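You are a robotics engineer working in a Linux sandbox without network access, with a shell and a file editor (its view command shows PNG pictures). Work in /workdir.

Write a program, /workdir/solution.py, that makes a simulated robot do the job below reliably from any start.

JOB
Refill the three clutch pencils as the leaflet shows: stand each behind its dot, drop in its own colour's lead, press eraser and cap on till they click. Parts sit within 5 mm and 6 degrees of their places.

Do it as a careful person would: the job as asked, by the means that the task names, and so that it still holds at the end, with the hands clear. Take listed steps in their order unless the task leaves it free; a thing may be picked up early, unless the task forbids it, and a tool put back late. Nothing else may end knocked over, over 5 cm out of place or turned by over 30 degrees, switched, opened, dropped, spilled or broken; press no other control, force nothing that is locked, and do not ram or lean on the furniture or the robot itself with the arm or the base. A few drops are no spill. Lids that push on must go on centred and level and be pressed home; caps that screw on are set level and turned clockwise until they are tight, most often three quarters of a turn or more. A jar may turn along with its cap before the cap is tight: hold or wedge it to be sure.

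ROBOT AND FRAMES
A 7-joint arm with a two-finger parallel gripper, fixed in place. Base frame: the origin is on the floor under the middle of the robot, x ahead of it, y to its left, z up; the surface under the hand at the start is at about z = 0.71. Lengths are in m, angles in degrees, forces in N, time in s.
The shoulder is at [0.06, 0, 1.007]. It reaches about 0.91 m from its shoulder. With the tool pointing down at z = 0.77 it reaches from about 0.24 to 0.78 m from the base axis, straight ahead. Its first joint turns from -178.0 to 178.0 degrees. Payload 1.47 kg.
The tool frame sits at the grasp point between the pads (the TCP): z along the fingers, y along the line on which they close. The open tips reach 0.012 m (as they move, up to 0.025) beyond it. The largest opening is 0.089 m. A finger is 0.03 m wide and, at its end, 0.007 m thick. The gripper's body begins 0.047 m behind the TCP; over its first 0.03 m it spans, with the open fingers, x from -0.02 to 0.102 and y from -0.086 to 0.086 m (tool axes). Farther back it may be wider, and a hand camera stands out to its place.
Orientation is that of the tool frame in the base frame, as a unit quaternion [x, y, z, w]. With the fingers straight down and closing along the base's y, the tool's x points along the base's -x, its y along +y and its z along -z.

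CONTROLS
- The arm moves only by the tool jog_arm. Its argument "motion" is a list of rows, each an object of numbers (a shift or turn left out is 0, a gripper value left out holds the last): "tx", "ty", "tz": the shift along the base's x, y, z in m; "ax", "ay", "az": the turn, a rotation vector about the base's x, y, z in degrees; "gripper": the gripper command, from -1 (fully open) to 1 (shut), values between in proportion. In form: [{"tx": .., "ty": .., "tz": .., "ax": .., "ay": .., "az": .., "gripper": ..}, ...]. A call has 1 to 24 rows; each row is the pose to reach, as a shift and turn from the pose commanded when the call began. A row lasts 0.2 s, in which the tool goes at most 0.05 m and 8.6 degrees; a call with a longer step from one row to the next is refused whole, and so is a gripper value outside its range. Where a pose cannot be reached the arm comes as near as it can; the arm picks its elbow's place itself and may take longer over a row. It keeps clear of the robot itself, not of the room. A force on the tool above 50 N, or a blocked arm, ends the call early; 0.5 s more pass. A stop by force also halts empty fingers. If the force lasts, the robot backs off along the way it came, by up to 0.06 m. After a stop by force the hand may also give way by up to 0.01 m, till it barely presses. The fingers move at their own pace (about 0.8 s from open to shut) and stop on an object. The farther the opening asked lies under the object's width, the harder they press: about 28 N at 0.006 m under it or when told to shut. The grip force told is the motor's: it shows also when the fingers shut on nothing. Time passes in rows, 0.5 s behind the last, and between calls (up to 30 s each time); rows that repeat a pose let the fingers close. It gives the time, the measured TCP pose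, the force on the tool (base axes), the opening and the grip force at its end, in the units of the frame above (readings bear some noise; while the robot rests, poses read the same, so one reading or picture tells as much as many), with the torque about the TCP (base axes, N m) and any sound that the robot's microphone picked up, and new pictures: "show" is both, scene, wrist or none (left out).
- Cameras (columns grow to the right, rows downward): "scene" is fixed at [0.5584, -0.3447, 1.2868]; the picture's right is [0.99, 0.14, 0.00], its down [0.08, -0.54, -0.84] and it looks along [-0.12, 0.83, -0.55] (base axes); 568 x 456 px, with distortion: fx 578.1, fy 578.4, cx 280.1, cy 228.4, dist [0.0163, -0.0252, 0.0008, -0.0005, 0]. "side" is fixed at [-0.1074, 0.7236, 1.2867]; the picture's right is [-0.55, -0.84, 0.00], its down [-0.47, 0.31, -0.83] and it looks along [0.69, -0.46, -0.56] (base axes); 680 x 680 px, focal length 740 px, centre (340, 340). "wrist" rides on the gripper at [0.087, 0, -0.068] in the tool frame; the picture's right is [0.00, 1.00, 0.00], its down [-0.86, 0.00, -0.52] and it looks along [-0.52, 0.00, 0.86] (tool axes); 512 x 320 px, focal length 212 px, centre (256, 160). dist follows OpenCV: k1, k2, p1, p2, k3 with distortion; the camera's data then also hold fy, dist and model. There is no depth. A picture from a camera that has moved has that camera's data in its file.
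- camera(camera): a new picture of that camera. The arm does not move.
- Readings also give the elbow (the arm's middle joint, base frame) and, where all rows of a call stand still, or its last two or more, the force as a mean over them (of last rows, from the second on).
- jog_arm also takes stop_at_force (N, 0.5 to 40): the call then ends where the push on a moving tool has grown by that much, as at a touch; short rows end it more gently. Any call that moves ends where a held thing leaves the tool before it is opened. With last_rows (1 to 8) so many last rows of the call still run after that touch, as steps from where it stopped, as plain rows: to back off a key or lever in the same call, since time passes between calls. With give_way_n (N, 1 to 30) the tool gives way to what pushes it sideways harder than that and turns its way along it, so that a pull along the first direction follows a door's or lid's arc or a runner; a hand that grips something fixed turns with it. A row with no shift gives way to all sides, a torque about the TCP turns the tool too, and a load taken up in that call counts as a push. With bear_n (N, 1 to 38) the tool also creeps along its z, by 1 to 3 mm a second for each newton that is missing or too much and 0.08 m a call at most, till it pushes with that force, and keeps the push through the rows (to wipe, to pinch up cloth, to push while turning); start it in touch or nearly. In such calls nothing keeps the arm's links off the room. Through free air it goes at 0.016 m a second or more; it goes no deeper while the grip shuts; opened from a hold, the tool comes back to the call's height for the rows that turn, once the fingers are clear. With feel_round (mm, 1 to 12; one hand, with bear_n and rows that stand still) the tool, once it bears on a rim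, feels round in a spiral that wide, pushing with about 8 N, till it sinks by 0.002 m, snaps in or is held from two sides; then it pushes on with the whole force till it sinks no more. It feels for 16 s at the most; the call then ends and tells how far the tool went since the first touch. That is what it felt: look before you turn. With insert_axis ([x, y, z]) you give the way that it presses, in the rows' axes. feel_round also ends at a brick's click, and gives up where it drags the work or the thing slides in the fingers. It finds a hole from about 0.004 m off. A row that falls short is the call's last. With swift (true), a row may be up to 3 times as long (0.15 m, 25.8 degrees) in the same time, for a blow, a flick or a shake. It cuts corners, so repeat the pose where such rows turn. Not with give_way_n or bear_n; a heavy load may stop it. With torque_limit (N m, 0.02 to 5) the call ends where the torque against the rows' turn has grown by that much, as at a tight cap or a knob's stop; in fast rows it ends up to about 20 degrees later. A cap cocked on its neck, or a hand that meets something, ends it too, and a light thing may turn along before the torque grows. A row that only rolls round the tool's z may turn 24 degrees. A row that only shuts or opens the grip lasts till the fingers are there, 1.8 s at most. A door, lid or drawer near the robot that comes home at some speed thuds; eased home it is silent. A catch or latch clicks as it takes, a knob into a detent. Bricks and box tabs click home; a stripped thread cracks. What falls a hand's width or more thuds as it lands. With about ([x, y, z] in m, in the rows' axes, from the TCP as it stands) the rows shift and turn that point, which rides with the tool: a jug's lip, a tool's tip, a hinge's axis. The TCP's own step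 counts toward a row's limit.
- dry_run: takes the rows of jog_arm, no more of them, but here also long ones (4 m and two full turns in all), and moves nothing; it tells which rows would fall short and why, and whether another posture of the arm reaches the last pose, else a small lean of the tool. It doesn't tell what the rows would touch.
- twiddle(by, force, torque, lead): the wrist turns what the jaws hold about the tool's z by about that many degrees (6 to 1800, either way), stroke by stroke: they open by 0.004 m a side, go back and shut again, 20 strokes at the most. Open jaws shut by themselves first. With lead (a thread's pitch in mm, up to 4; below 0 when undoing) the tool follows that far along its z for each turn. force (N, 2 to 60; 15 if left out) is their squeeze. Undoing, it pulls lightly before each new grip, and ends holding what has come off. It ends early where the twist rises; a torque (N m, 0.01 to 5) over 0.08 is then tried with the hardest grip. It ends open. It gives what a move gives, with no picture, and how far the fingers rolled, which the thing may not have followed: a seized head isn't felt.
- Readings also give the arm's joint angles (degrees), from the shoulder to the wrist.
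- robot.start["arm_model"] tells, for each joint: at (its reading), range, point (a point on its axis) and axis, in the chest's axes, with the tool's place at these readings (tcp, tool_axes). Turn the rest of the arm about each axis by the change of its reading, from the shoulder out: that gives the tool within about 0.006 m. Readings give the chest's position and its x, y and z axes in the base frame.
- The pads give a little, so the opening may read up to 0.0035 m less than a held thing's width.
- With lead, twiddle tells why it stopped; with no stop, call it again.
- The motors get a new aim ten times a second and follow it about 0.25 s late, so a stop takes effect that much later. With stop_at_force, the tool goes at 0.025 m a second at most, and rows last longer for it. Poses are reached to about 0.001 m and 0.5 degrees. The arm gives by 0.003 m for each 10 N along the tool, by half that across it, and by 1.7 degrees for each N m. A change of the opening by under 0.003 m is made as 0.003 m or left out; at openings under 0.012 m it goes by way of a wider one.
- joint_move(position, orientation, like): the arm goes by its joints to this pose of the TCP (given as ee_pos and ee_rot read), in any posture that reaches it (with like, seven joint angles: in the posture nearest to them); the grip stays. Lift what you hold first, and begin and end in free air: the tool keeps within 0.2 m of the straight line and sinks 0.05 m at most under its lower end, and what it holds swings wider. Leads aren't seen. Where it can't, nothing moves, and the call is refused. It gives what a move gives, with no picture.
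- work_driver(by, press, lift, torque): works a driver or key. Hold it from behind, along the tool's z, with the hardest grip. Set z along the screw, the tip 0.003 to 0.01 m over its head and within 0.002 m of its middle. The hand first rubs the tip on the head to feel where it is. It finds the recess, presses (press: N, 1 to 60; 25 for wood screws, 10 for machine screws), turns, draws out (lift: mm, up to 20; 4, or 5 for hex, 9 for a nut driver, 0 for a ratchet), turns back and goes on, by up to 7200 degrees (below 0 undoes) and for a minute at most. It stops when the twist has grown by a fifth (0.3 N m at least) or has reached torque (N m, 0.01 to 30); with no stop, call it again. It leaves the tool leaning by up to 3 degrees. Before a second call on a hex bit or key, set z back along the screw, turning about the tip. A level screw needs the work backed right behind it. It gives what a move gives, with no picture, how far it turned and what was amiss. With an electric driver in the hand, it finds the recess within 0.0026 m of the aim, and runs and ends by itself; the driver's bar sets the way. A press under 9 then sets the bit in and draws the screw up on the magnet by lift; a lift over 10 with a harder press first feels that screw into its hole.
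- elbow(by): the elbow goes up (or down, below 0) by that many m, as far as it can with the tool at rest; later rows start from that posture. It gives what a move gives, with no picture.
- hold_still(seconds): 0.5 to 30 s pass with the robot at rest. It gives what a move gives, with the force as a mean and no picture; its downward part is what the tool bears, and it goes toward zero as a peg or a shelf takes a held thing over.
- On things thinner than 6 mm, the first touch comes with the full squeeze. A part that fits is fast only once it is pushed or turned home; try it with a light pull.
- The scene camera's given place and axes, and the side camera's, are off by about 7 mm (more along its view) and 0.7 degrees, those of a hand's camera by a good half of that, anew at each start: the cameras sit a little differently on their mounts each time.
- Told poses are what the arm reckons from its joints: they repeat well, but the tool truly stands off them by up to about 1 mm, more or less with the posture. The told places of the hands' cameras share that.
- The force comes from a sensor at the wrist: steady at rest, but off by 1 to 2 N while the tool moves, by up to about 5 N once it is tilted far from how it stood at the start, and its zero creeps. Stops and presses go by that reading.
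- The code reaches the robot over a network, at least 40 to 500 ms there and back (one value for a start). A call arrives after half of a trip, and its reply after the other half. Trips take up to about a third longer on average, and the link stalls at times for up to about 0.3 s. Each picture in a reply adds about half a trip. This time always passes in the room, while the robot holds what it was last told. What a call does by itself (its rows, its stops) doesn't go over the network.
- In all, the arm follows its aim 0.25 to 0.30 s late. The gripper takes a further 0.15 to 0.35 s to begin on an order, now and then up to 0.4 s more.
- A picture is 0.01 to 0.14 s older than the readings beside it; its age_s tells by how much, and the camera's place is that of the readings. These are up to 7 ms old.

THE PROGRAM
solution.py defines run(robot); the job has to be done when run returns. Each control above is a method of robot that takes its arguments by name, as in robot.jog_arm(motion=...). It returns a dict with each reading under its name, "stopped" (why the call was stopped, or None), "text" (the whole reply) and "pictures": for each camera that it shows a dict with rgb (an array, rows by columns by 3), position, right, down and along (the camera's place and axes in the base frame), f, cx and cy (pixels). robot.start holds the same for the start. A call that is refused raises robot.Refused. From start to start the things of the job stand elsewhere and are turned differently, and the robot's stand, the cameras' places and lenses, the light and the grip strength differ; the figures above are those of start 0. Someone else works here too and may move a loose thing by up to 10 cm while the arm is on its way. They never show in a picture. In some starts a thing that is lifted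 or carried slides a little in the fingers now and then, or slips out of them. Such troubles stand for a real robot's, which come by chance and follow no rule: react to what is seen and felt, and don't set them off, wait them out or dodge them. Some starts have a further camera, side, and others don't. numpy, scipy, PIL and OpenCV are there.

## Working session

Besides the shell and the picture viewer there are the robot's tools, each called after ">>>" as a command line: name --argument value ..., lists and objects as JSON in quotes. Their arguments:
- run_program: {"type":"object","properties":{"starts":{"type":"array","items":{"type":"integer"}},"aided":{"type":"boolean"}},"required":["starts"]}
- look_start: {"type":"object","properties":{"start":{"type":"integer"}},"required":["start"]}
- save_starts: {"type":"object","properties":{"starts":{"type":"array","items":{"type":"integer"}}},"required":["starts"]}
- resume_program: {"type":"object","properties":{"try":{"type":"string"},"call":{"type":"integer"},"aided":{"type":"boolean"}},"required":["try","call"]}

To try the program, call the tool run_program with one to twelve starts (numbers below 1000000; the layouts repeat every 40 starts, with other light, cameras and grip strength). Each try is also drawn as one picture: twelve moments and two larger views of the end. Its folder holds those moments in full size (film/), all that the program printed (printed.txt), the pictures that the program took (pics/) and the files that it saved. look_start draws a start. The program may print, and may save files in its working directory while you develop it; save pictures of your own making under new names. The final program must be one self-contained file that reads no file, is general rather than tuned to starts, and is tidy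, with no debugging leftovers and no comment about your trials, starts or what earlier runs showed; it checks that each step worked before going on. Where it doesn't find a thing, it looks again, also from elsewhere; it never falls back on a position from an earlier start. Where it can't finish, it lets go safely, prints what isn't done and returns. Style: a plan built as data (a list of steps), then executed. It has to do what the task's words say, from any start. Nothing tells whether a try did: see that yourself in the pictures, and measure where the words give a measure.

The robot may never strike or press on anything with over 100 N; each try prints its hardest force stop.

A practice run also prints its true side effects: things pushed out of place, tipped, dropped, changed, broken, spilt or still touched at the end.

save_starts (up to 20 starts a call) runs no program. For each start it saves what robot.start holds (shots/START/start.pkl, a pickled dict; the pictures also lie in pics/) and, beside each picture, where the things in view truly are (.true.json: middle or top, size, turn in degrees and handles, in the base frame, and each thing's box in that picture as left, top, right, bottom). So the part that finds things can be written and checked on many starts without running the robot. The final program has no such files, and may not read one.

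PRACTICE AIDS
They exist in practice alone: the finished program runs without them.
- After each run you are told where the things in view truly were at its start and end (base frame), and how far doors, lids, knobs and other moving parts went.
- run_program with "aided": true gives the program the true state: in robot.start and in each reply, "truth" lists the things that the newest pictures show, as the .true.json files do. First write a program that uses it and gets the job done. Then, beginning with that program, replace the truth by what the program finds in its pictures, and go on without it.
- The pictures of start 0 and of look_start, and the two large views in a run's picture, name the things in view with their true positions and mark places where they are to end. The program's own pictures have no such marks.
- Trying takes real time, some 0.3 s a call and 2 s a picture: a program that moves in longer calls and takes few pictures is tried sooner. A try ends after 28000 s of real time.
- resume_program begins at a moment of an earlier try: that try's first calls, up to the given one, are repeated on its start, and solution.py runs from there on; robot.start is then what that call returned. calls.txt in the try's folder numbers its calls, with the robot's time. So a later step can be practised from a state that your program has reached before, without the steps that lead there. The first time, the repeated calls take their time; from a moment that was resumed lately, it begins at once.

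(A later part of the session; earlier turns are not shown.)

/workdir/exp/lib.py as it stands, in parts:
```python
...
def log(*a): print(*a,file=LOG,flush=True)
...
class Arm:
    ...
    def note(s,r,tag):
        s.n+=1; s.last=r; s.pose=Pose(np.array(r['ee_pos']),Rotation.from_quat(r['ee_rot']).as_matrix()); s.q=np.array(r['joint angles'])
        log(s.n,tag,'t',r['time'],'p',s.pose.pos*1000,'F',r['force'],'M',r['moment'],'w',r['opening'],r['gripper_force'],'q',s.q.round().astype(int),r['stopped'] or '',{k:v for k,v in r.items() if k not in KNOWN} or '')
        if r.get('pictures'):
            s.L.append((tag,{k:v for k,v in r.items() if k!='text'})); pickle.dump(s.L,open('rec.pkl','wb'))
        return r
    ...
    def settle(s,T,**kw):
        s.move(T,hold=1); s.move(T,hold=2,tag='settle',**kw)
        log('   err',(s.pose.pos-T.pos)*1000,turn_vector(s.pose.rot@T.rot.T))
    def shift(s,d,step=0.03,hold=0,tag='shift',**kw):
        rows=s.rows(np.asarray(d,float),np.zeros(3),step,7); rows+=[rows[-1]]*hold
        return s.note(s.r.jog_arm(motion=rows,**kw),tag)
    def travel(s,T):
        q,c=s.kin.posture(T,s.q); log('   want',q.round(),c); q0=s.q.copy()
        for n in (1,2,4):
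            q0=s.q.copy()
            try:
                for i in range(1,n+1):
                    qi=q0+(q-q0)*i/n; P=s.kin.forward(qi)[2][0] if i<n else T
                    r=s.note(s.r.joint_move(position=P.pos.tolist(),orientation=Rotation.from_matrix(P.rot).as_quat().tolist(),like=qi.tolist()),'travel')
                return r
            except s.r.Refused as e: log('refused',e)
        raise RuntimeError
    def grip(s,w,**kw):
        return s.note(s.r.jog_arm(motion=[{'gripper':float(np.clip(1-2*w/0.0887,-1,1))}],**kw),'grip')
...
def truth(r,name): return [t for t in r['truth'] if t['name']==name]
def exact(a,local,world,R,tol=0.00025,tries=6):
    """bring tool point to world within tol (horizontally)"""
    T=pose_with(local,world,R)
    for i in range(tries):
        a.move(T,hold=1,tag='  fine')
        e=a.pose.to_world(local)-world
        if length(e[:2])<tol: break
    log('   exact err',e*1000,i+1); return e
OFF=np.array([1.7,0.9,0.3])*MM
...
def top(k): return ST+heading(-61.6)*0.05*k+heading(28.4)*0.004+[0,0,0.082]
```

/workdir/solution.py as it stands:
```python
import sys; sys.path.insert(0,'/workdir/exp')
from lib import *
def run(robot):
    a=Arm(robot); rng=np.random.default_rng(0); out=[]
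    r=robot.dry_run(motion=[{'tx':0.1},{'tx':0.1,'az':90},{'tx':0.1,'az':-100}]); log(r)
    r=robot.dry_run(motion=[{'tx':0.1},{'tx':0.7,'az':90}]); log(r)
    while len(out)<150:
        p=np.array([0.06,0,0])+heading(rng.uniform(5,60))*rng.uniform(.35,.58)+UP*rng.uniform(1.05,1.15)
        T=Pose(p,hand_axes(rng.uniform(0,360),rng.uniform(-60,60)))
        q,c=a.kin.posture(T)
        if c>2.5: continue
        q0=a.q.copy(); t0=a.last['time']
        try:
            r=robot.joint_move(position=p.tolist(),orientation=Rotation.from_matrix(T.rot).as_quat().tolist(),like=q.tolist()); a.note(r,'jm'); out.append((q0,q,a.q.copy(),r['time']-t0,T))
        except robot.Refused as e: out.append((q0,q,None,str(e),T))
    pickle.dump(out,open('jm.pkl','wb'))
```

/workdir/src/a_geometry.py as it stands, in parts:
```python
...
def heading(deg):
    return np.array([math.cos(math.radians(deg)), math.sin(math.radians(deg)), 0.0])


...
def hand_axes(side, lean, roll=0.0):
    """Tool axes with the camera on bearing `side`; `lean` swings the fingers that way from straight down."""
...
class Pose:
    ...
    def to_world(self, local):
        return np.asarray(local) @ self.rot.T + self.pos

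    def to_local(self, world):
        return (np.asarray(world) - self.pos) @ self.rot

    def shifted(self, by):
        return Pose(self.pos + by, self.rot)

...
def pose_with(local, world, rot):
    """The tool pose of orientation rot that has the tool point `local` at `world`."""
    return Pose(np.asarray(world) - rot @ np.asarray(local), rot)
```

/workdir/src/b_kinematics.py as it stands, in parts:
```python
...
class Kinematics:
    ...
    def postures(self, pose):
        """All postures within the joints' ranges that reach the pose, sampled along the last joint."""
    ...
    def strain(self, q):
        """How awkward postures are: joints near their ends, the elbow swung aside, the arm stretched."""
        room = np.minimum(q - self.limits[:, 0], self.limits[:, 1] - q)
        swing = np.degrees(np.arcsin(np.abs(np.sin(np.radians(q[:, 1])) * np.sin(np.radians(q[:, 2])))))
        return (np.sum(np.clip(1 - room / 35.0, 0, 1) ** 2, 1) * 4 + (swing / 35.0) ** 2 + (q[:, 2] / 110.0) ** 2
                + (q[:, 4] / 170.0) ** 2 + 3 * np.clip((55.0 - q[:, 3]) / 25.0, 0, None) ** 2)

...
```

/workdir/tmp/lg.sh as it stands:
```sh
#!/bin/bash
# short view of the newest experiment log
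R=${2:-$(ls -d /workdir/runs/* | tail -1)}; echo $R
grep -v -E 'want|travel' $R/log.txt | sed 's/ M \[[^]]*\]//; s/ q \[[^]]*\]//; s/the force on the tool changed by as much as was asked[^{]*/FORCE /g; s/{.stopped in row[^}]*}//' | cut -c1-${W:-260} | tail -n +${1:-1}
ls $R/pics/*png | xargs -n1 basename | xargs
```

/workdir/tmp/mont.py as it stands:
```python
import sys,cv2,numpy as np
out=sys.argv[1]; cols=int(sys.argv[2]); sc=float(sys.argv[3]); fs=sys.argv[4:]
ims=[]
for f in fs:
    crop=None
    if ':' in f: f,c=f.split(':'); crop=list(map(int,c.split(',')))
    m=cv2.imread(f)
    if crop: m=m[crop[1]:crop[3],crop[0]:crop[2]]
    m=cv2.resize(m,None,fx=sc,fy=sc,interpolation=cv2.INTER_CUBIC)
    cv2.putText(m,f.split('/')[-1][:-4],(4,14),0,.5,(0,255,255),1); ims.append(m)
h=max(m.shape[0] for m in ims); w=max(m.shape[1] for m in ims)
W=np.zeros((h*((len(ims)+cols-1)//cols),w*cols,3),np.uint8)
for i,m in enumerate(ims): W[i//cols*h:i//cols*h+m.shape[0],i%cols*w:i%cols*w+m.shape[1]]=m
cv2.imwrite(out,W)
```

```bash
cd /workdir
python3 - <<'E'
import re
s=open('/workdir/exp/lib.py').read()
old=s[s.index("    def travel(s,T):"):s.index("    def grip(")]
new='''    def travel(s,T):
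        q=s.kin.postures(T); q=q[(abs(q[:,4])<100)&(abs(q[:,6])<160)&(abs(q[:,2])<90)]
        q=q[np.argmin(s.kin.strain(q))]; log('   want',q.round())
        return s.note(s.r.joint_move(position=T.pos.tolist(),orientation=Rotation.from_matrix(T.rot).as_quat().tolist(),like=q.tolist()),'travel')
'''
open('/workdir/exp/lib.py','w').write(s.replace(old,new))
E
cat > exp/e7.py <<'E'
import sys; sys.path.insert(0,'/workdir/exp')
from lib import *
def run(robot):
    a=Arm(robot)
    a.shift([-0.1,0,0.2])
    c=np.array([.653,.272,.816])+OFF
    R=hand_axes(-42,15); T=pose_with([0,0,0.012],c-UP*0.025,R)
    a.grip(0.025); a.travel(T.shifted([0,0,0.15])); a.settle(T.shifted([0,0,0.05]),show='wrist'); a.settle(T,show='wrist')
    a.grip(0.002,show='wrist'); G=a.pose; a.shift([0,0,0.045],step=.01,show='wrist'); a.shift([0,0,0.15],show='wrist')
    tip=G.to_local(c-UP*0.095)
    R=hand_axes(100,15); a.travel(pose_with(tip,top(0)+UP*0.06,R))
    for d in (0,1,-1,2,-2,3):
        exact(a,tip,top(0)+UP*0.003+heading(10)*d*MM,R)
        a.shift([0,0,-0.010],step=0.001,stop_at_force=2.5,show='wrist',tag='try %d'%d); log('   tip',(a.pose.to_world(tip)-top(0))*1000)
        a.shift([0,0,0.010])
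    exact(a,tip,top(0)+UP*0.001+heading(10)*2*MM,R)
    a.note(a.r.jog_arm(motion=[{}]*3,bear_n=5,feel_round=4,insert_axis=[0,0,-1],show='wrist'),'feel'); log('   tip',(a.pose.to_world(tip)-top(0))*1000); log(a.last['text'])
E
cp exp/e7.py solution.py
```

```text
(no output)
```

>>> resume_program --try "007_start0" --call 51

```text
start 0: the program ran to its end; ended at 198 s after 56 calls; force stops 0; side effects: clutch blue lead is still touched; picture: runs/010_start0/film.png
truly, at the start (base frame, m): pencil stand middle [0.458, 0.353, 0.738], turned -62.0 degrees; clutch pencil middle [0.324, 0.514, 0.738], turned 129.0 degrees; colour lead middle [0.72, 0.212, 0.769], turned -42.0 degrees; clutch pencil middle [0.362, 0.544, 0.738], turned 129.0 degrees; colour lead middle [0.653, 0.272, 0.769], turned -42.0 degrees; clutch pencil middle [0.287, 0.484, 0.738], turned 129.0 degrees; colour lead middle [0.686, 0.242, 0.769], turned -42.0 degrees; eraser plug middle [0.653, 0.311, 0.714], turned 43.0 degrees; push cap middle [0.653, 0.137, 0.735], turned -42.0 degrees; eraser plug middle [0.653, 0.204, 0.723], turned -42.0 degrees; push cap middle [0.619, 0.15, 0.728], turned -143.0 degrees; eraser plug middle [0.611, 0.352, 0.714], turned -18.0 degrees; push cap middle [0.571, 0.203, 0.728], turned -147.0 degrees; pencil rest middle [0.322, 0.516, 0.723], turned -51.0 degrees
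truly, at the end (base frame, m): pencil stand middle [0.458, 0.353, 0.738], turned -62.0 degrees; clutch pencil middle [0.439, 0.4, 0.785], turned -151.0 degrees; colour lead middle [0.72, 0.212, 0.769], turned -42.0 degrees; clutch pencil middle [0.463, 0.355, 0.785], turned -151.0 degrees; colour lead middle [0.467, 0.355, 0.895], turned 108.0 degrees; clutch pencil middle [0.288, 0.484, 0.738], turned 129.0 degrees; colour lead middle [0.687, 0.243, 0.769], turned -42.0 degrees; eraser plug middle [0.663, 0.322, 0.714], turned -120.0 degrees; push cap middle [0.653, 0.138, 0.735], turned -42.0 degrees; eraser plug middle [0.653, 0.206, 0.723], turned -42.0 degrees; push cap middle [0.619, 0.151, 0.728], turned -143.0 degrees; eraser plug middle [0.611, 0.352, 0.714], turned -18.0 degrees; push cap middle [0.572, 0.205, 0.728], turned -66.0 degrees; pencil leaflet middle [0.621, 0.573, 0.843], turned -54.0 degrees; pencil rest middle [0.324, 0.517, 0.723], turned -51.0 degrees; refill rack middle [0.653, 0.206, 0.735], turned -42.0 degrees
truly, parts that move: top grey drawer slides from 0 (shut) to 400 (open) mm: 0 at the start, 0 to 0 on the way, 0 at the end
```

```bash
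cd /workdir; W=330 tmp/lg.sh | grep -v fine
```

```text
/workdir/runs/010_start0
1 start t 98.4 p [668.7 222.9 838.3] F [0.0, -0.6, 0.8] w 0.0352 0.1  
1 shift t 100.8 p [ 568.4  223.4 1038.5] F [-0.5, 0.0, 0.8] w 0.0352 0.1  
2 grip t 102.2 p [ 568.7  222.9 1038.1] F [-0.3, -0.2, 1.0] w 0.0253 0.1  {'mean force': [-0.39, -0.25, 0.93]}
4 move t 108.0 p [652.4 275.1 853.9] F [0.2, 0.3, -0.2] w 0.0253 0.1  
5 settle t 109.4 p [652.4 275.  852.4] F [0.4, 0.2, -0.2] w 0.0253 0.1  {'mean force': [0.35, 0.08, -0.3]}
   err [ 0.01  0.02 -0.49] [ 0.06 -0.03  0.17]
6 move t 110.9 p [652.6 275.  802.9] F [0.0, -0.1, -0.2] w 0.0253 0.0  
7 settle t 112.2 p [652.6 274.9 802.9] F [-0.1, -0.4, -0.5] w 0.0253 0.0  {'mean force': [0.02, -0.37, -0.24]}
   err [ 0.21 -0.08  0.01] [0.01 0.11 0.04]
8 grip t 113.9 p [652.6 274.6 802.7] F [0.2, -0.5, 0.0] w 0.0055 26.3  {'mean force': [0.08, -0.4, -0.15]}
9 shift t 115.8 p [652.9 275.4 848.6] F [0.1, -0.3, -0.3] w 0.0055 26.5  
10 shift t 117.6 p [652.3 274.7 997.4] F [0.2, -0.1, -0.5] w 0.0055 26.9  
   exact err [-0.12 -0.04 -1.09] 5
17 try 0 t 130.2 p [464.8 353.6 922.6] F [0.5, -0.1, 0.1] w 0.0055 26.5  
   tip [ 0.28  0.46 -7.09]
18 shift t 131.3 p [464.3 353.2 932.6] F [0.2, -0.4, 0.1] w 0.0055 26.2  
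   exact err [ 0.2   0.08 -0.19] 2
21 try 1 t 136.3 p [465.3 352.7 922.7] F [0.0, -0.1, 0.5] w 0.0055 26.4  
   tip [ 0.78 -0.44 -6.99]
22 shift t 137.5 p [465.1 352.8 932.7] F [0.0, -0.1, 0.3] w 0.0055 26.4  
   exact err [-0.08  0.02  0.31] 1
24 try -1 t 141.4 p [462.9 352.5 922. ] F [0.2, -0.2, 0.2] w 0.0055 26.3  
   tip [-0.97 -0.48 -7.69]
25 shift t 142.5 p [462.7 352.2 932.8] F [0.2, -0.3, 0.5] w 0.0055 27.1  
   exact err [0.82 0.29 0.11] 6
32 try 2 t 151.5 p [467.1 354.1 928.9] F [0.3, -0.2, 0.5] w 0.0055 26.5 stopped in row 7: FORCE {'stopped in row 7': "FORCE 
   tip [ 3.39  1.14 -0.79]
33 shift t 152.6 p [466.3 353.6 939.1] F [0.0, -0.2, 0.1] w 0.0055 26.2  
   exact err [-0.28 -0.09 -0.71] 6
40 try -2 t 162.2 p [461.2 353.1 922.2] F [0.0, 0.0, 0.0] w 0.0055 26.4  
   tip [-2.65 -0.33 -7.51]
41 shift t 163.3 p [461.6 353.2 931.7] F [-0.1, -0.3, 0.2] w 0.0055 27.2  
   exact err [-0.15 -0.24  0.01] 6
48 try 3 t 172.4 p [467.7 353.7 928.9] F [-0.4, 0.1, 0.7] w 0.0055 26.8 stopped in row 7: FORCE {'stopped in row 7': "FORCE 
   tip [ 3.31  0.68 -0.79]
49 shift t 173.4 p [467.5 353.6 938.4] F [-0.1, -0.5, -0.1] w 0.0055 26.6  
   exact err [-0.19 -0.47  0.31] 6
56 feel t 198.0 p [467.2 352.7 928.6] F [0.0, -0.2, 4.3] w 0.0055 26.8  {'mean force': [-0.07, -0.24, 4.99], 'the tool went since the first touch': [0.0002, -0.0011, -0.0001]}
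   tip [ 3.16 -0.4  -1.1 ]
time: 198.0
ee_pos: [0.4672, 0.3527, 0.9286]
ee_rot: [0.638, 0.759, 0.084, -0.099]
force: [0.0, -0.2, 4.3]
mean force: [-0.07, -0.24, 4.99]
moment: [0.05, -0.06, -0.01]
opening: 0.0055
gripper_force: 26.8
joint angles: [24.4, 10.7, 12.7, 113.0, 14.1, 50.5, -71.7]
elbow: [0.151, 0.054, 1.285]
joints allow a turn about the tool's z of: [250.0, -100.0]
the tool went since the first touch: [0.0002, -0.0011, -0.0001]
chest position: [-0.0001, -0.0002, 1.0071]
chest axes: [[1.0, 0.0, 0.0], [0.0, 1.0, 0.0], [0.0, 0.0, 1.0]]
075_wrist.png 077_wrist.png 078_wrist.png 080_wrist.png 081_wrist.png 089_wrist.png 094_wrist.png 098_wrist.png 107_wrist.png 116_wrist.png 125_wrist.png 134_wrist.png
```

```bash
cd /workdir; cd runs/010_start0/pics; python3 ../../../tmp/mont.py ../../../tmp/a.png 4 3 077_wrist.png:196,110,316,270 078_wrist.png:196,110,316,270 080_wrist.png:196,110,316,270 081_wrist.png:196,110,316,270 089_wrist.png:196,60,316,220 107_wrist.png:196,60,316,220 116_wrist.png:196,60,316,220 134_wrist.png:196,60,316,220
```

```text
(no output)
```

View /workdir/tmp/a.png

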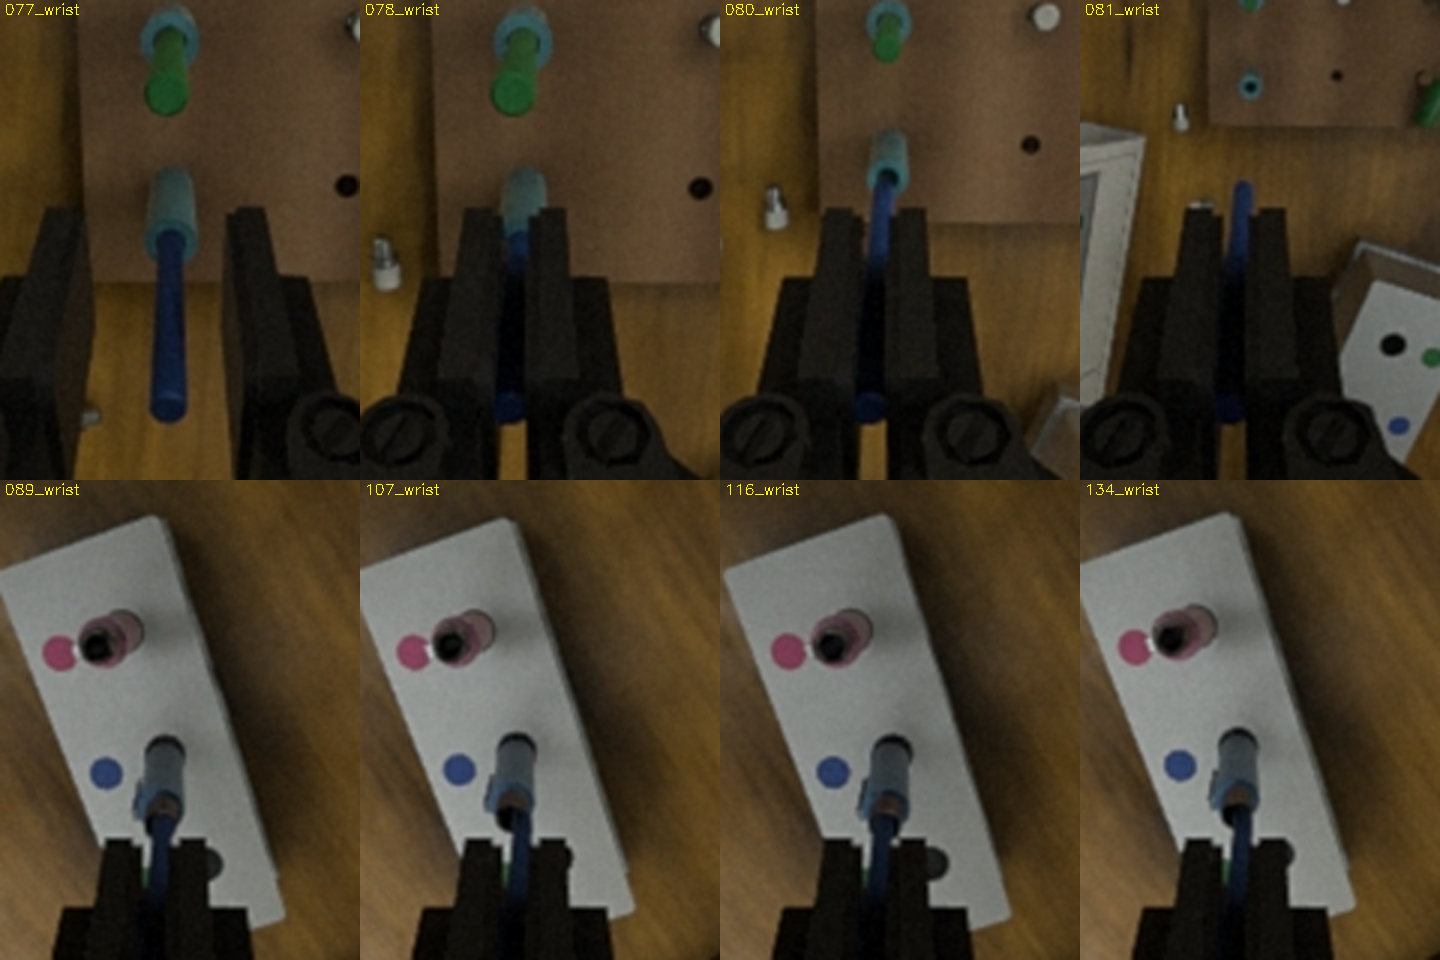

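```bash
cd /workdir; tail -3 runs/010_start0/calls.txt; cat > exp/e8.py <<'E'
import sys; sys.path.insert(0,'/workdir/exp')
from lib import *
def run(robot):
    a=Arm(robot)
    a.shift([0,0,.004]); a.shift([-0.0035,0.0005,0],hold=1)
    a.shift([0,0,-0.045],step=0.002,stop_at_force=3,show='wrist')
    a.grip(0.02,show='wrist'); log(a.last['text']); a.shift([0,0,0.08],show='both'); log(truth(a.last,'colour lead'),truth(a.last,'clutch pencil'))
    a.shift([0,0,0.1])
    c=np.array([.653,.206,.731])+OFF
    R=hand_axes(-100,0); T=pose_with([0,0,0.0247],c-UP*0.007,R)
    a.grip(0.025); a.travel(T.shifted([0,0,0.2])); a.settle(T.shifted([0,0,0.03]),show='wrist'); a.settle(T,show='wrist')
    a.grip(0.002,show='wrist'); G=a.pose; a.shift([0,0,0.02],step=.003,show='wrist'); a.shift([0,0,0.2],show='wrist')
    tip=G.to_local(c-UP*0.016)
    R=hand_axes(100,0); a.travel(pose_with(tip,top(0)+UP*0.06,R))
    for d in (3,2,1,0,-1,-2,-3,-4):
        exact(a,tip,top(0)+UP*0.003+heading(10)*d*MM,R,tol=.0005,tries=3)
        a.shift([0,0,-0.012],step=0.001,stop_at_force=2.5,show='wrist',tag='try %d'%d); log('   tip',(a.pose.to_world(tip)-top(0))*1000)
        a.shift([0,0,0.010])
E
cp exp/e8.py solution.py
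```

```text
105 179.2 s jog_arm
106 180.4 s jog_arm
107 198.0 s jog_arm
```

>>> resume_program --try "010_start0" --call 107 --aided true

```text
start 0: the program ran to its end; ended at 281 s after 45 calls; force stops 0; side effects: clutch blue eraser is still touched; picture: runs/011_start0/film.png
truly, at the start (base frame, m): pencil stand middle [0.458, 0.353, 0.738], turned -62.0 degrees; clutch pencil middle [0.324, 0.514, 0.738], turned 129.0 degrees; colour lead middle [0.72, 0.212, 0.769], turned -42.0 degrees; clutch pencil middle [0.362, 0.544, 0.738], turned 129.0 degrees; colour lead middle [0.653, 0.272, 0.769], turned -42.0 degrees; clutch pencil middle [0.287, 0.484, 0.738], turned 129.0 degrees; colour lead middle [0.686, 0.242, 0.769], turned -42.0 degrees; eraser plug middle [0.653, 0.311, 0.714], turned 43.0 degrees; push cap middle [0.653, 0.137, 0.735], turned -42.0 degrees; eraser plug middle [0.653, 0.204, 0.723], turned -42.0 degrees; push cap middle [0.619, 0.15, 0.728], turned -143.0 degrees; eraser plug middle [0.611, 0.352, 0.714], turned -18.0 degrees; push cap middle [0.571, 0.203, 0.728], turned -147.0 degrees; pencil rest middle [0.322, 0.516, 0.723], turned -51.0 degrees
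truly, at the end (base frame, m): pencil stand middle [0.458, 0.353, 0.738], turned -62.0 degrees; clutch pencil middle [0.439, 0.4, 0.785], turned -151.0 degrees; colour lead middle [0.721, 0.212, 0.769], turned -42.0 degrees; clutch pencil middle [0.46, 0.356, 0.795], turned -151.0 degrees; colour lead middle [0.461, 0.357, 0.791], turned 119.0 degrees; clutch pencil middle [0.288, 0.484, 0.738], turned 129.0 degrees; colour lead middle [0.687, 0.243, 0.769], turned -42.0 degrees; eraser plug middle [0.663, 0.322, 0.714], turned -120.0 degrees; push cap middle [0.654, 0.138, 0.735], turned -42.0 degrees; eraser plug middle [0.458, 0.357, 0.86], turned 155.0 degrees; push cap middle [0.62, 0.151, 0.728], turned -143.0 degrees; eraser plug middle [0.611, 0.352, 0.714], turned -18.0 degrees; push cap middle [0.572, 0.204, 0.728], turned -66.0 degrees; pencil rest middle [0.324, 0.517, 0.723], turned -51.0 degrees; pencil leaflet middle [0.621, 0.573, 0.843], turned -54.0 degrees; refill rack middle [0.654, 0.206, 0.735], turned -42.0 degrees
truly, parts that move: top grey drawer slides from 0 (shut) to 400 (open) mm: 0 at the start, 0 to 0 on the way, 0 at the end
```

```bash
cd /workdir; W=900 tmp/lg.sh | grep -v fine | grep -v -E '^(ee_|force|moment|chest|elbow|joint|time|open|gripper|mean)'
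```

```text
/workdir/runs/011_start0
1 start t 197.5 p [467.7 352.9 928.7] F [-0.2, -0.3, 4.0] w 0.0055 27.1  {'mean force': [-0.04, -0.31, 5.0], 'the tool went since the first touch': [0.0009, -0.0006, -0.0001]}
1 shift t 198.7 p [465.8 352.4 929. ] F [-0.1, -0.2, 0.1] w 0.0055 27.3  
2 shift t 199.8 p [462.8 352.4 928.8] F [0.2, -0.3, 0.1] w 0.0055 26.6  
3 shift t 205.2 p [463.2 352.6 884.4] F [0.1, -0.7, 0.1] w 0.0055 26.8  
4 grip t 206.7 p [463.1 352.5 884.3] F [-0.2, -0.9, 0.1] w 0.02 0.1  {'mean force': [-0.07, -0.71, 0.06]}
5 shift t 208.1 p [462.7 352.5 964.3] F [-0.2, -0.2, -0.2] w 0.02 0.0  
[{'name': 'colour lead', 'centre': [0.72, 0.212, 0.769], 'size': [0.006, 0.006, 0.095], 'yaw': -42.0, 'tilt': 0, 'foot_top_z': [0.721, 0.816]}, {'name': 'colour lead', 'centre': [0.462, 0.356, 0.781], 'size': [0.006, 0.006, 0.095], 'yaw': 120.0, 'tilt': 0, 'foot_top_z': [0.734, 0.829]}, {'name': 'colour lead', 'centre': [0.687, 0.243, 0.769], 'size': [0.006, 0.006, 0.095], 'yaw': -42.0, 'tilt': 0, 'foot_top_z': [0.721, 0.816]}] [{'name': 'clutch pencil', 'centre': [0.439, 0.4, 0.785], 'size': [0.016, 0.014, 0.126], 'yaw': -151.0, 'tilt': 0, 'foot_top_z': [0.722, 0.848]}, {'name': 'clutch pencil', 'centre': [0.462, 0.356, 0.785], 'size': [0.016, 0.014, 0.126], 'yaw': -151.0, 'tilt': 0, 'foot_top_z': [0.722, 0.848]}, {'name': 'clutch pencil', 'centre': [0.288, 0.484, 0.738], 'size': [0.016, 0.014, 0.126], 'yaw': 129.0, 'tilt': 91, 'foot_top_z': [0.729, 0.747]}]
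6 shift t 209.9 p [ 463.5  352.2 1063.7] F [0.0, 0.1, -0.4] w 0.02 0.1  
7 grip t 211.3 p [ 463.2  352.4 1064.6] F [-0.2, 0.0, 0.0] w 0.0248 0.0  {'mean force': [-0.14, -0.1, -0.03]}
9 move t 218.0 p [654.8 206.4 778.7] F [0.1, 0.3, -0.2] w 0.0248 0.0  
10 settle t 219.4 p [654.7 207.3 778.9] F [-0.1, 0.0, -0.7] w 0.0248 0.1  {'mean force': [-0.11, 0.13, -0.69]}
   err [-0.   0.4 -0.1] [-0.09 -0.07  0.02]
11 move t 220.6 p [654.2 206.7 748.6] F [0.0, 0.2, -0.3] w 0.0248 0.1  
12 settle t 222.0 p [655.3 207.1 749.2] F [0.0, -0.2, -0.5] w 0.0248 0.1  {'mean force': [0.07, -0.18, -0.43]}
   err [0.6 0.2 0.2] [-0.09 -0.07  0.02]
13 grip t 224.1 p [655.1 207.2 749.3] F [-0.2, -0.2, -0.2] w 0.008 23.2  {'mean force': [-0.22, -0.07, -0.17]}
14 shift t 226.3 p [654.8 207.1 769.6] F [-0.1, -0.3, -0.5] w 0.008 23.5  
15 shift t 228.6 p [655.  206.6 969.4] F [-0.4, -0.3, -0.8] w 0.008 23.5  
   exact err [-0.13  0.17  0.2 ] 1
18 try 3 t 236.7 p [466.1 356.7 881.7] F [0.1, -0.4, 0.4] w 0.008 23.8 stopped in row 8: FORCE {'stopped in row 8': "FORCE 
   tip [ 3.22  1.19 -0.6 ]
19 shift t 237.8 p [465.5 355.8 891. ] F [0.3, 0.2, -0.7] w 0.008 23.5  
   exact err [0.01 0.39 0.7 ] 1
21 try 2 t 241.2 p [465.1 356.7 881.7] F [-0.2, -0.1, 0.3] w 0.008 23.5 stopped in row 8: FORCE {'stopped in row 8': "FORCE 
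   tip [ 2.18  1.14 -0.6 ]
22 shift t 242.3 p [464.5 356.2 891.8] F [0.2, -0.4, -0.3] w 0.008 23.7  
   exact err [-0.07 -0.49 -0.2 ] 2
25 try 1 t 247.8 p [463.6 355.4 875.9] F [-0.5, -0.2, 0.1] w 0.008 23.5 stopped in row 12: FORCE {'heard': 'snap', 'stopped in row 12': "FORCE 
   tip [ 0.71 -0.02 -6.4 ]
26 shift t 248.9 p [463.3 355.  885.8] F [-0.6, -0.1, -0.5] w 0.008 23.1  
   exact err [-0.19 -0.31  0.  ] 3
30 try 0 t 255.8 p [463.5 355.4 875.6] F [-0.1, -0.3, 0.1] w 0.008 23.3 stopped in row 12: FORCE {'stopped in row 12': "FORCE 
   tip [ 0.71 -0.01 -6.7 ]
31 shift t 256.9 p [462.7 355.7 885.5] F [-0.1, 0.1, -0.6] w 0.008 23.3  
   exact err [-0.14  0.1  -0.  ] 3
35 try -1 t 263.4 p [462.  355.9 875.7] F [-0.2, -0.5, 0.0] w 0.008 23.8 stopped in row 12: FORCE {'stopped in row 12': "FORCE 
   tip [-1.08  0.47 -6.6 ]
36 shift t 264.5 p [461.6 355.6 885.7] F [-0.1, -0.1, -0.5] w 0.008 23.1  
   exact err [-0.26  0.38 -0.1 ] 1
38 try -2 t 268.7 p [461.2 355.2 875.8] F [0.2, -0.2, -0.2] w 0.008 23.4 stopped in row 11: FORCE {'stopped in row 11': "FORCE 
   tip [-1.78 -0.23 -6.5 ]
39 shift t 269.8 p [461.  355.  885.8] F [-0.2, -0.2, -0.7] w 0.008 23.6  
   exact err [-0.24 -0.19  0.6 ] 1
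41 try -3 t 274.3 p [460.1 354.9 875.9] F [-0.1, -0.3, 0.5] w 0.008 23.3 stopped in row 12: FORCE {'stopped in row 12': "FORCE 
   tip [-2.79 -0.52 -6.4 ]
42 shift t 275.3 p [459.7 354.7 885.4] F [0.1, -0.1, -0.8] w 0.008 23.3  
   exact err [ 0.15 -0.02  0.5 ] 1
44 try -4 t 279.7 p [459.2 354.8 875.9] F [0.1, -0.3, 0.0] w 0.008 23.1 stopped in row 12: FORCE {'stopped in row 12': "FORCE 
   tip [-3.69 -0.62 -6.4 ]
45 shift t 280.8 p [458.5 354.7 885.6] F [0.0, 0.1, -0.9] w 0.008 23.7  
135_wrist.png 139_wrist.png 140_wrist.png 141_scene.png 141_wrist.png 146_wrist.png 149_wrist.png 150_wrist.png 151_wrist.png 152_wrist.png 156_wrist.png 159_wrist.png 163_wrist.png 169_wrist.png 174_wrist.png 178_wrist.png 181_wrist.png 184_wrist.png
```

```bash
cd /workdir
cat > exp/e9.py <<'E'
import sys; sys.path.insert(0,'/workdir/exp')
from lib import *
def run(robot):
    a=Arm(robot)
    a.grip(0.025,show='wrist'); a.shift([0,0,0.04],show='both'); log(truth(a.last,'eraser plug'))
    a.shift([0,0,0.12])
    c=np.array([.654,.138,.749])+OFF
    R=hand_axes(-100,0); T=pose_with([0,0,0.0247],c-UP*0.012,R)
    a.grip(0.03); a.travel(T.shifted([0,0,0.2])); a.settle(T.shifted([0,0,0.03]),show='wrist'); a.settle(T,show='wrist')
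    a.grip(0.006,show='wrist'); G=a.pose
    for i in range(4): a.shift([0,0,0.005],step=.002)
    a.shift([0,0,0.2],show='wrist')
    tip=G.to_local(c-UP*0.028)
    R=hand_axes(100,0); a.travel(pose_with(tip,top(0)+UP*0.07,R))
    for d in (5,4,3,2,1,0):
        exact(a,tip,top(0)+UP*0.013+heading(10)*d*MM,R,tol=.0005,tries=3)
        a.shift([0,0,-0.024],step=0.001,stop_at_force=2.5,show='wrist',tag='try %d'%d); log('   tip',(a.pose.to_world(tip)-top(0))*1000)
        if (a.pose.to_world(tip)-top(0))[2]<-0.003: break
        a.shift([0,0,0.014])
    for f in (2.5,5,10,20):
        a.shift([0,0,-0.012],step=0.001,stop_at_force=f,show='wrist',tag='press %d'%f); log('   tip',(a.pose.to_world(tip)-top(0))*1000)
        if 'heard' in a.last: log(a.last['text']); break
    a.grip(0.03);a.shift([0,0,0.04],show='both'); log(truth(a.last,'push cap'))
E
cp exp/e9.py solution.py
```

```text
(no output)
```

>>> resume_program --try "011_start0" --call 132 --aided true

```text
start 0: the program ran to its end; ended at 322 s after 42 calls; force stops 0; side effects: none; picture: runs/012_start0/film.png
truly, at the start (base frame, m): pencil stand middle [0.458, 0.353, 0.738], turned -62.0 degrees; clutch pencil middle [0.324, 0.514, 0.738], turned 129.0 degrees; colour lead middle [0.72, 0.212, 0.769], turned -42.0 degrees; clutch pencil middle [0.362, 0.544, 0.738], turned 129.0 degrees; colour lead middle [0.653, 0.272, 0.769], turned -42.0 degrees; clutch pencil middle [0.287, 0.484, 0.738], turned 129.0 degrees; colour lead middle [0.686, 0.242, 0.769], turned -42.0 degrees; eraser plug middle [0.653, 0.311, 0.714], turned 43.0 degrees; push cap middle [0.653, 0.137, 0.735], turned -42.0 degrees; eraser plug middle [0.653, 0.204, 0.723], turned -42.0 degrees; push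 cap middle [0.619, 0.15, 0.728], turned -143.0 degrees; eraser plug middle [0.611, 0.352, 0.714], turned -18.0 degrees; push cap middle [0.571, 0.203, 0.728], turned -147.0 degrees; pencil rest middle [0.322, 0.516, 0.723], turned -51.0 degrees
truly, at the end (base frame, m): pencil stand middle [0.458, 0.353, 0.738], turned -62.0 degrees; clutch pencil middle [0.439, 0.4, 0.785], turned -151.0 degrees; colour lead middle [0.721, 0.213, 0.769], turned -42.0 degrees; clutch pencil middle [0.462, 0.355, 0.785], turned -155.0 degrees; colour lead middle [0.463, 0.356, 0.781], turned 116.0 degrees; clutch pencil middle [0.288, 0.484, 0.738], turned 129.0 degrees; colour lead middle [0.688, 0.243, 0.769], turned -42.0 degrees; eraser plug middle [0.663, 0.322, 0.714], turned -120.0 degrees; push cap middle [0.463, 0.356, 0.848], turned 147.0 degrees; eraser plug middle [0.463, 0.356, 0.85], turned 152.0 degrees; push cap middle [0.621, 0.151, 0.728], turned -159.0 degrees; eraser plug middle [0.611, 0.352, 0.714], turned -18.0 degrees; push cap middle [0.573, 0.204, 0.728], turned -64.0 degrees; pencil leaflet middle [0.621, 0.573, 0.843], turned -54.0 degrees; pencil rest middle [0.324, 0.517, 0.723], turned -51.0 degrees; refill rack middle [0.655, 0.206, 0.735], turned -42.0 degrees
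truly, parts that move: top grey drawer slides from 0 (shut) to 400 (open) mm: 0 at the start, 0 to 0 on the way, 0 at the end
```

```bash
cd /workdir; W=700 tmp/lg.sh | grep -v fine | grep -v -E '^(ee_|force|moment|chest|elbow|joint|time|open|gripper|mean)'
```

```text
/workdir/runs/012_start0
1 start t 247.8 p [463.5 355.1 875.7] F [-0.5, -0.2, 0.1] w 0.008 23.7 stopped in row 12: FORCE {'heard': 'snap', 'stopped in row 12': "FORCE 
1 grip t 249.6 p [463.6 355.1 875.7] F [-0.2, -0.1, -0.2] w 0.0248 0.0  {'mean force': [-0.31, -0.06, -0.17]}
2 shift t 250.8 p [463.7 355.5 915.7] F [-0.2, -0.1, -0.2] w 0.0248 0.1  
[{'name': 'eraser plug', 'centre': [0.663, 0.322, 0.714], 'size': [0.008, 0.008, 0.016], 'yaw': -120.0, 'tilt': 92, 'foot_top_z': [0.709, 0.719]}, {'name': 'eraser plug', 'centre': [0.463, 0.356, 0.85], 'size': [0.008, 0.008, 0.016], 'yaw': 155.0, 'tilt': 0, 'foot_top_z': [0.842, 0.858]}, {'name': 'eraser plug', 'centre': [0.611, 0.352, 0.714], 'size': [0.008, 0.008, 0.016], 'yaw': -18.0, 'tilt': 92, 'foot_top_z': [0.709, 0.719]}]
3 shift t 252.6 p [ 463.   355.1 1035.7] F [-0.2, -0.1, -0.4] w 0.0248 0.1  
4 grip t 253.8 p [ 463.1  355.1 1035.3] F [0.0, 0.4, -0.4] w 0.03 0.1  {'mean force': [-0.06, 0.22, -0.35]}
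6 move t 260.2 p [655.5 139.3 791.7] F [-0.1, -0.1, -0.6] w 0.03 0.1  
7 settle t 261.6 p [655.5 139.3 791.9] F [-0.2, 0.1, -0.5] w 0.03 0.0  {'mean force': [-0.2, -0.08, -0.52]}
   err [-0.2  0.4 -0.1] [-0.09 -0.07 -0.14]
8 move t 262.8 p [656.1 138.1 762. ] F [-0.2, -0.1, -0.7] w 0.03 0.0  
9 settle t 264.2 p [656.1 139.1 762.2] F [-0.1, -0.5, -0.4] w 0.03 0.0  {'mean force': [-0.18, -0.47, -0.42]}
   err [0.4 0.2 0.2] [ 0.    0.   -0.14]
10 grip t 265.6 p [656.  139.2 762.2] F [-0.4, -0.4, -0.5] w 0.0135 19.0  {'mean force': [-0.28, -0.37, -0.39]}
11 shift t 267.1 p [656.1 139.1 766.6] F [0.1, -0.3, -0.4] w 0.0135 18.9  
12 shift t 268.4 p [655.7 139.  772.1] F [-0.5, -0.3, -0.4] w 0.0135 19.2  
13 shift t 269.8 p [655.8 139.2 777.1] F [-0.5, -0.2, -0.2] w 0.0135 19.6  
14 shift t 271.1 p [655.6 139.  782.1] F [-0.2, -0.1, -0.5] w 0.0135 19.2  
15 shift t 273.5 p [655.4 138.9 982.3] F [0.0, -0.1, -0.3] w 0.0135 19.0  
   exact err [-0.5  -0.47  0.01] 3
20 try 5 t 283.7 p [467.7 356.2 898.6] F [-0.3, -0.2, 0.4] w 0.0135 19.3 stopped in row 7: FORCE {'stopped in row 7': "FORCE 
   tip [4.92 1.1  9.41]
21 shift t 284.8 p [467.3 355.6 912.1] F [0.0, 0.2, -0.5] w 0.0135 19.5  
   exact err [-0.63 -0.38 -0.4 ] 3
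25 try 4 t 290.1 p [466.4 355.8 898.5] F [-0.1, 0.2, 0.0] w 0.0135 19.4 stopped in row 6: FORCE {'stopped in row 6': "FORCE 
   tip [3.31 0.32 9.3 ]
26 shift t 291.2 p [466.3 355.6 912.6] F [0.0, 0.1, 0.0] w 0.0135 19.3  
   exact err [ 0.25 -0.   -0.6 ] 1
28 try 3 t 294.5 p [466.5 356.5 898.4] F [-0.2, -0.2, 0.1] w 0.0135 19.2 stopped in row 7: FORCE {'stopped in row 7': "FORCE 
   tip [3.41 1.02 9.2 ]
29 shift t 295.6 p [465.6 355.8 912. ] F [0.2, 0.0, -0.4] w 0.0135 18.8  
   exact err [ 0.14  0.07 -0.1 ] 1
31 try 2 t 298.6 p [465.5 356.2 898.6] F [-0.3, 0.0, 0.0] w 0.0135 18.9 stopped in row 6: FORCE {'stopped in row 6': "FORCE 
   tip [2.4  0.72 9.4 ]
32 shift t 299.7 p [465.4 355.8 912.1] F [-0.1, 0.0, -0.7] w 0.0135 19.6  
   exact err [-0.28 -0.85 -0.5 ] 3
36 try 1 t 308.7 p [464.5 355.3 877.1] F [-0.2, 0.0, -0.5] w 0.0135 19.0  
   tip [  1.42  -0.3  -12.1 ]
37 press 2 t 310.8 p [464.6 355.3 874.4] F [0.1, -0.1, -0.1] w 0.0135 19.0 stopped in row 6: FORCE {'stopped in row 6': "FORCE 
   tip [  1.4   -0.31 -14.8 ]
38 press 5 t 312.8 p [464.1 355.1 874.2] F [-0.1, 0.2, 0.0] w 0.0135 19.2 stopped in row 6: FORCE {'stopped in row 6': "FORCE 
   tip [  1.02  -0.5  -15.  ]
39 press 10 t 315.4 p [465.3 356.1 873.8] F [0.0, 0.0, -0.1] w 0.0135 18.9 stopped in row 9: FORCE {'stopped in row 9': "FORCE 
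   tip [  2.26   0.68 -15.4 ]
40 press 20 t 318.7 p [465.8 357.8 873.5] F [-2.5, -0.7, 16.8] w 0.0135 18.8  
   tip [  2.97   2.63 -15.7 ]
41 grip t 320.7 p [465.8 357.7 872.6] F [0.0, -0.1, 0.3] w 0.0295 0.0  {'mean force': [-0.11, 0.04, 0.48]}
42 shift t 321.9 p [464.5 355.2 901.2] F [-0.2, 0.0, -0.4] w 0.0295 0.1  
[{'name': 'push cap', 'centre': [0.463, 0.356, 0.848], 'size': [0.014, 0.014, 0.028], 'yaw': 147.0, 'tilt': 0, 'foot_top_z': [0.834, 0.862]}, {'name': 'push cap', 'centre': [0.621, 0.151, 0.728], 'size': [0.014, 0.014, 0.028], 'yaw': -159.0, 'tilt': 90, 'foot_top_z': [0.721, 0.735]}, {'name': 'push cap', 'centre': [0.573, 0.204, 0.728], 'size': [0.014, 0.014, 0.028], 'yaw': -64.0, 'tilt': 89, 'foot_top_z': [0.721, 0.735]}]
166_wrist.png 168_wrist.png 169_scene.png 169_wrist.png 174_wrist.png 176_wrist.png 178_wrist.png 183_wrist.png 189_wrist.png 194_wrist.png 197_wrist.png 201_wrist.png 206_wrist.png 207_wrist.png 209_wrist.png 210_wrist.png 211_wrist.png 213_scene.png 213_wrist.png
```

```bash
cd /workdir; cat > exp/e10.py <<'E'
import sys; sys.path.insert(0,'/workdir/exp')
from lib import *
def run(robot):
    a=Arm(robot)
    a.grip(0.0); R=a.pose.rot; tip=np.array([0,0,.0247])
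    exact(a,tip,top(0)+UP*0.018,R,tol=.0005,tries=3)
    for f in (5,15,25,35,40):
        a.shift([0,0,-0.024],step=0.002,stop_at_force=f,tag='press %d'%f); log('   tip',(a.pose.to_world(tip)-top(0))*1000)
        if 'heard' in a.last: log(a.last['text']); break
        exact(a,tip,top(0)+UP*0.016,R,tol=.0005,tries=2)
    a.shift([0,0,0.04],show='both'); log(truth(a.last,'push cap'))
E
cp exp/e10.py solution.py; cd runs/012_start0/pics;  python3 ../../../tmp/mont.py ../../../tmp/a.png 4 3 166_wrist.png:196,130,316,270 168_wrist.png:196,130,316,270 176_wrist.png:196,130,316,270 183_wrist.png:196,130,316,270 189_wrist.png:196,130,316,270 201_wrist.png:196,130,316,270 209_wrist.png:196,130,316,270 213_wrist.png:196,130,316,270
```

```text
(no output)
```

>>> resume_program --try "012_start0" --call 174 --aided true

```text
start 0: the program ran to its end; ended at 350 s after 16 calls; force stops 1, the hardest at 52 N; side effects: none; picture: runs/013_start0/film.png
truly, at the start (base frame, m): pencil stand middle [0.458, 0.353, 0.738], turned -62.0 degrees; clutch pencil middle [0.324, 0.514, 0.738], turned 129.0 degrees; colour lead middle [0.72, 0.212, 0.769], turned -42.0 degrees; clutch pencil middle [0.362, 0.544, 0.738], turned 129.0 degrees; colour lead middle [0.653, 0.272, 0.769], turned -42.0 degrees; clutch pencil middle [0.287, 0.484, 0.738], turned 129.0 degrees; colour lead middle [0.686, 0.242, 0.769], turned -42.0 degrees; eraser plug middle [0.653, 0.311, 0.714], turned 43.0 degrees; push cap middle [0.653, 0.137, 0.735], turned -42.0 degrees; eraser plug middle [0.653, 0.204, 0.723], turned -42.0 degrees; push cap middle [0.619, 0.15, 0.728], turned -143.0 degrees; eraser plug middle [0.611, 0.352, 0.714], turned -18.0 degrees; push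 cap middle [0.571, 0.203, 0.728], turned -147.0 degrees; pencil rest middle [0.322, 0.516, 0.723], turned -51.0 degrees
truly, at the end (base frame, m): pencil stand middle [0.458, 0.353, 0.738], turned -62.0 degrees; clutch pencil middle [0.439, 0.4, 0.785], turned -151.0 degrees; colour lead middle [0.721, 0.213, 0.769], turned -42.0 degrees; clutch pencil middle [0.462, 0.355, 0.785], turned -154.0 degrees; clutch pencil middle [0.288, 0.484, 0.738], turned 129.0 degrees; colour lead middle [0.688, 0.243, 0.769], turned -42.0 degrees; eraser plug middle [0.663, 0.322, 0.714], turned -120.0 degrees; push cap middle [0.463, 0.356, 0.848], turned 147.0 degrees; push cap middle [0.621, 0.151, 0.728], turned -159.0 degrees; eraser plug middle [0.611, 0.352, 0.714], turned -18.0 degrees; push cap middle [0.573, 0.204, 0.728], turned -64.0 degrees; pencil leaflet middle [0.621, 0.573, 0.843], turned -54.0 degrees; pencil rest middle [0.324, 0.517, 0.723], turned -51.0 degrees; refill rack middle [0.655, 0.206, 0.735], turned -42.0 degrees; top grey drawer middle [0.411, 0.468, 0.549], slid to 0.0 (shut 0.0, open 0.4); eraser middle [0.297, 0.693, 0.716], turned -30.0 degrees
truly, parts that move: top grey drawer slides from 0 (shut) to 400 (open) mm: 0 at the start, 0 to 0 on the way, 0 at the end
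```

```bash
cd /workdir; W=400 tmp/lg.sh | grep -v fine | grep -v -E '^(ee_|force|moment|chest|elbow|joint|time|open|gripper|mean)'
```

```text
/workdir/runs/013_start0
1 start t 321.9 p [464.3 355.1 901.2] F [-0.2, 0.0, -0.4] w 0.0295 0.1  
1 grip t 323.7 p [464.2 355.2 901.4] F [-0.1, 0.4, -0.3] w 0.0 22.8  {'mean force': [-0.12, 0.28, -0.31]}
   exact err [ 0.05 -0.44  0.2 ] 1
3 press 5 t 326.8 p [464.  356.1 886.4] F [-0.4, -0.2, 0.7] w 0.0 22.6 stopped in row 6: FORCE {'stopped in row 6': "FORCE 
   tip [ 0.75  0.26 13.4 ]
   exact err [ 0.15 -0.04  0.2 ] 2
6 press 15 t 331.6 p [466.2 357.4 886.4] F [-0.4, -0.3, 1.4] w 0.0 22.7 stopped in row 9: FORCE {'stopped in row 9': "FORCE 
   tip [ 3.25  1.76 13.4 ]
   exact err [-0.19  0.39 -0.5 ] 1
8 press 25 t 336.0 p [467.7 359.7 886.6] F [-0.6, -0.7, 2.3] w 0.0 22.2 stopped in row 12: FORCE {'stopped in row 12': "FORCE 
   tip [ 4.88  4.14 13.6 ]
   exact err [ 0.19 -0.27 -1.6 ] 1
10 press 35 t 340.3 p [467.9 359.7 885.4] F [-4.0, -4.0, 30.6] w 0.0 21.9  
   tip [ 5.15  4.15 12.41]
   exact err [-0.49 -1.05 -3.4 ] 2
13 press 40 t 345.9 p [468.7 359.2 886.3] F [-1.3, -1.6, 3.5] w 0.0 22.9 stopped in row 12: the force on the tool passed its limit at 52 N (the readings are from after the stop); the commanded pose is now the measured one {'stops so far': '1, the hardest at 52 N', 'stopped in row 12': 'the force on the tool passed its limit at 52 N (the readings are from after the stop); the commanded pose is now 
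   tip [ 5.89  3.57 13.3 ]
   exact err [-0.02 -0.53  0.1 ] 2
16 shift t 349.4 p [463.1 355.  929.5] F [-0.3, 0.3, -0.4] w 0.0 22.9  {'stops so far': '1, the hardest at 52 N'}
[{'name': 'push cap', 'centre': [0.463, 0.356, 0.848], 'size': [0.014, 0.014, 0.028], 'yaw': 147.0, 'tilt': 0, 'foot_top_z': [0.834, 0.862]}, {'name': 'push cap', 'centre': [0.621, 0.151, 0.728], 'size': [0.014, 0.014, 0.028], 'yaw': -159.0, 'tilt': 90, 'foot_top_z': [0.721, 0.735]}, {'name': 'push cap', 'centre': [0.573, 0.204, 0.728], 'size': [0.014, 0.014, 0.028], 'yaw': -64.0, 'tilt': 89, 'foo
214_scene.png 214_wrist.png 231_scene.png 231_wrist.png
```

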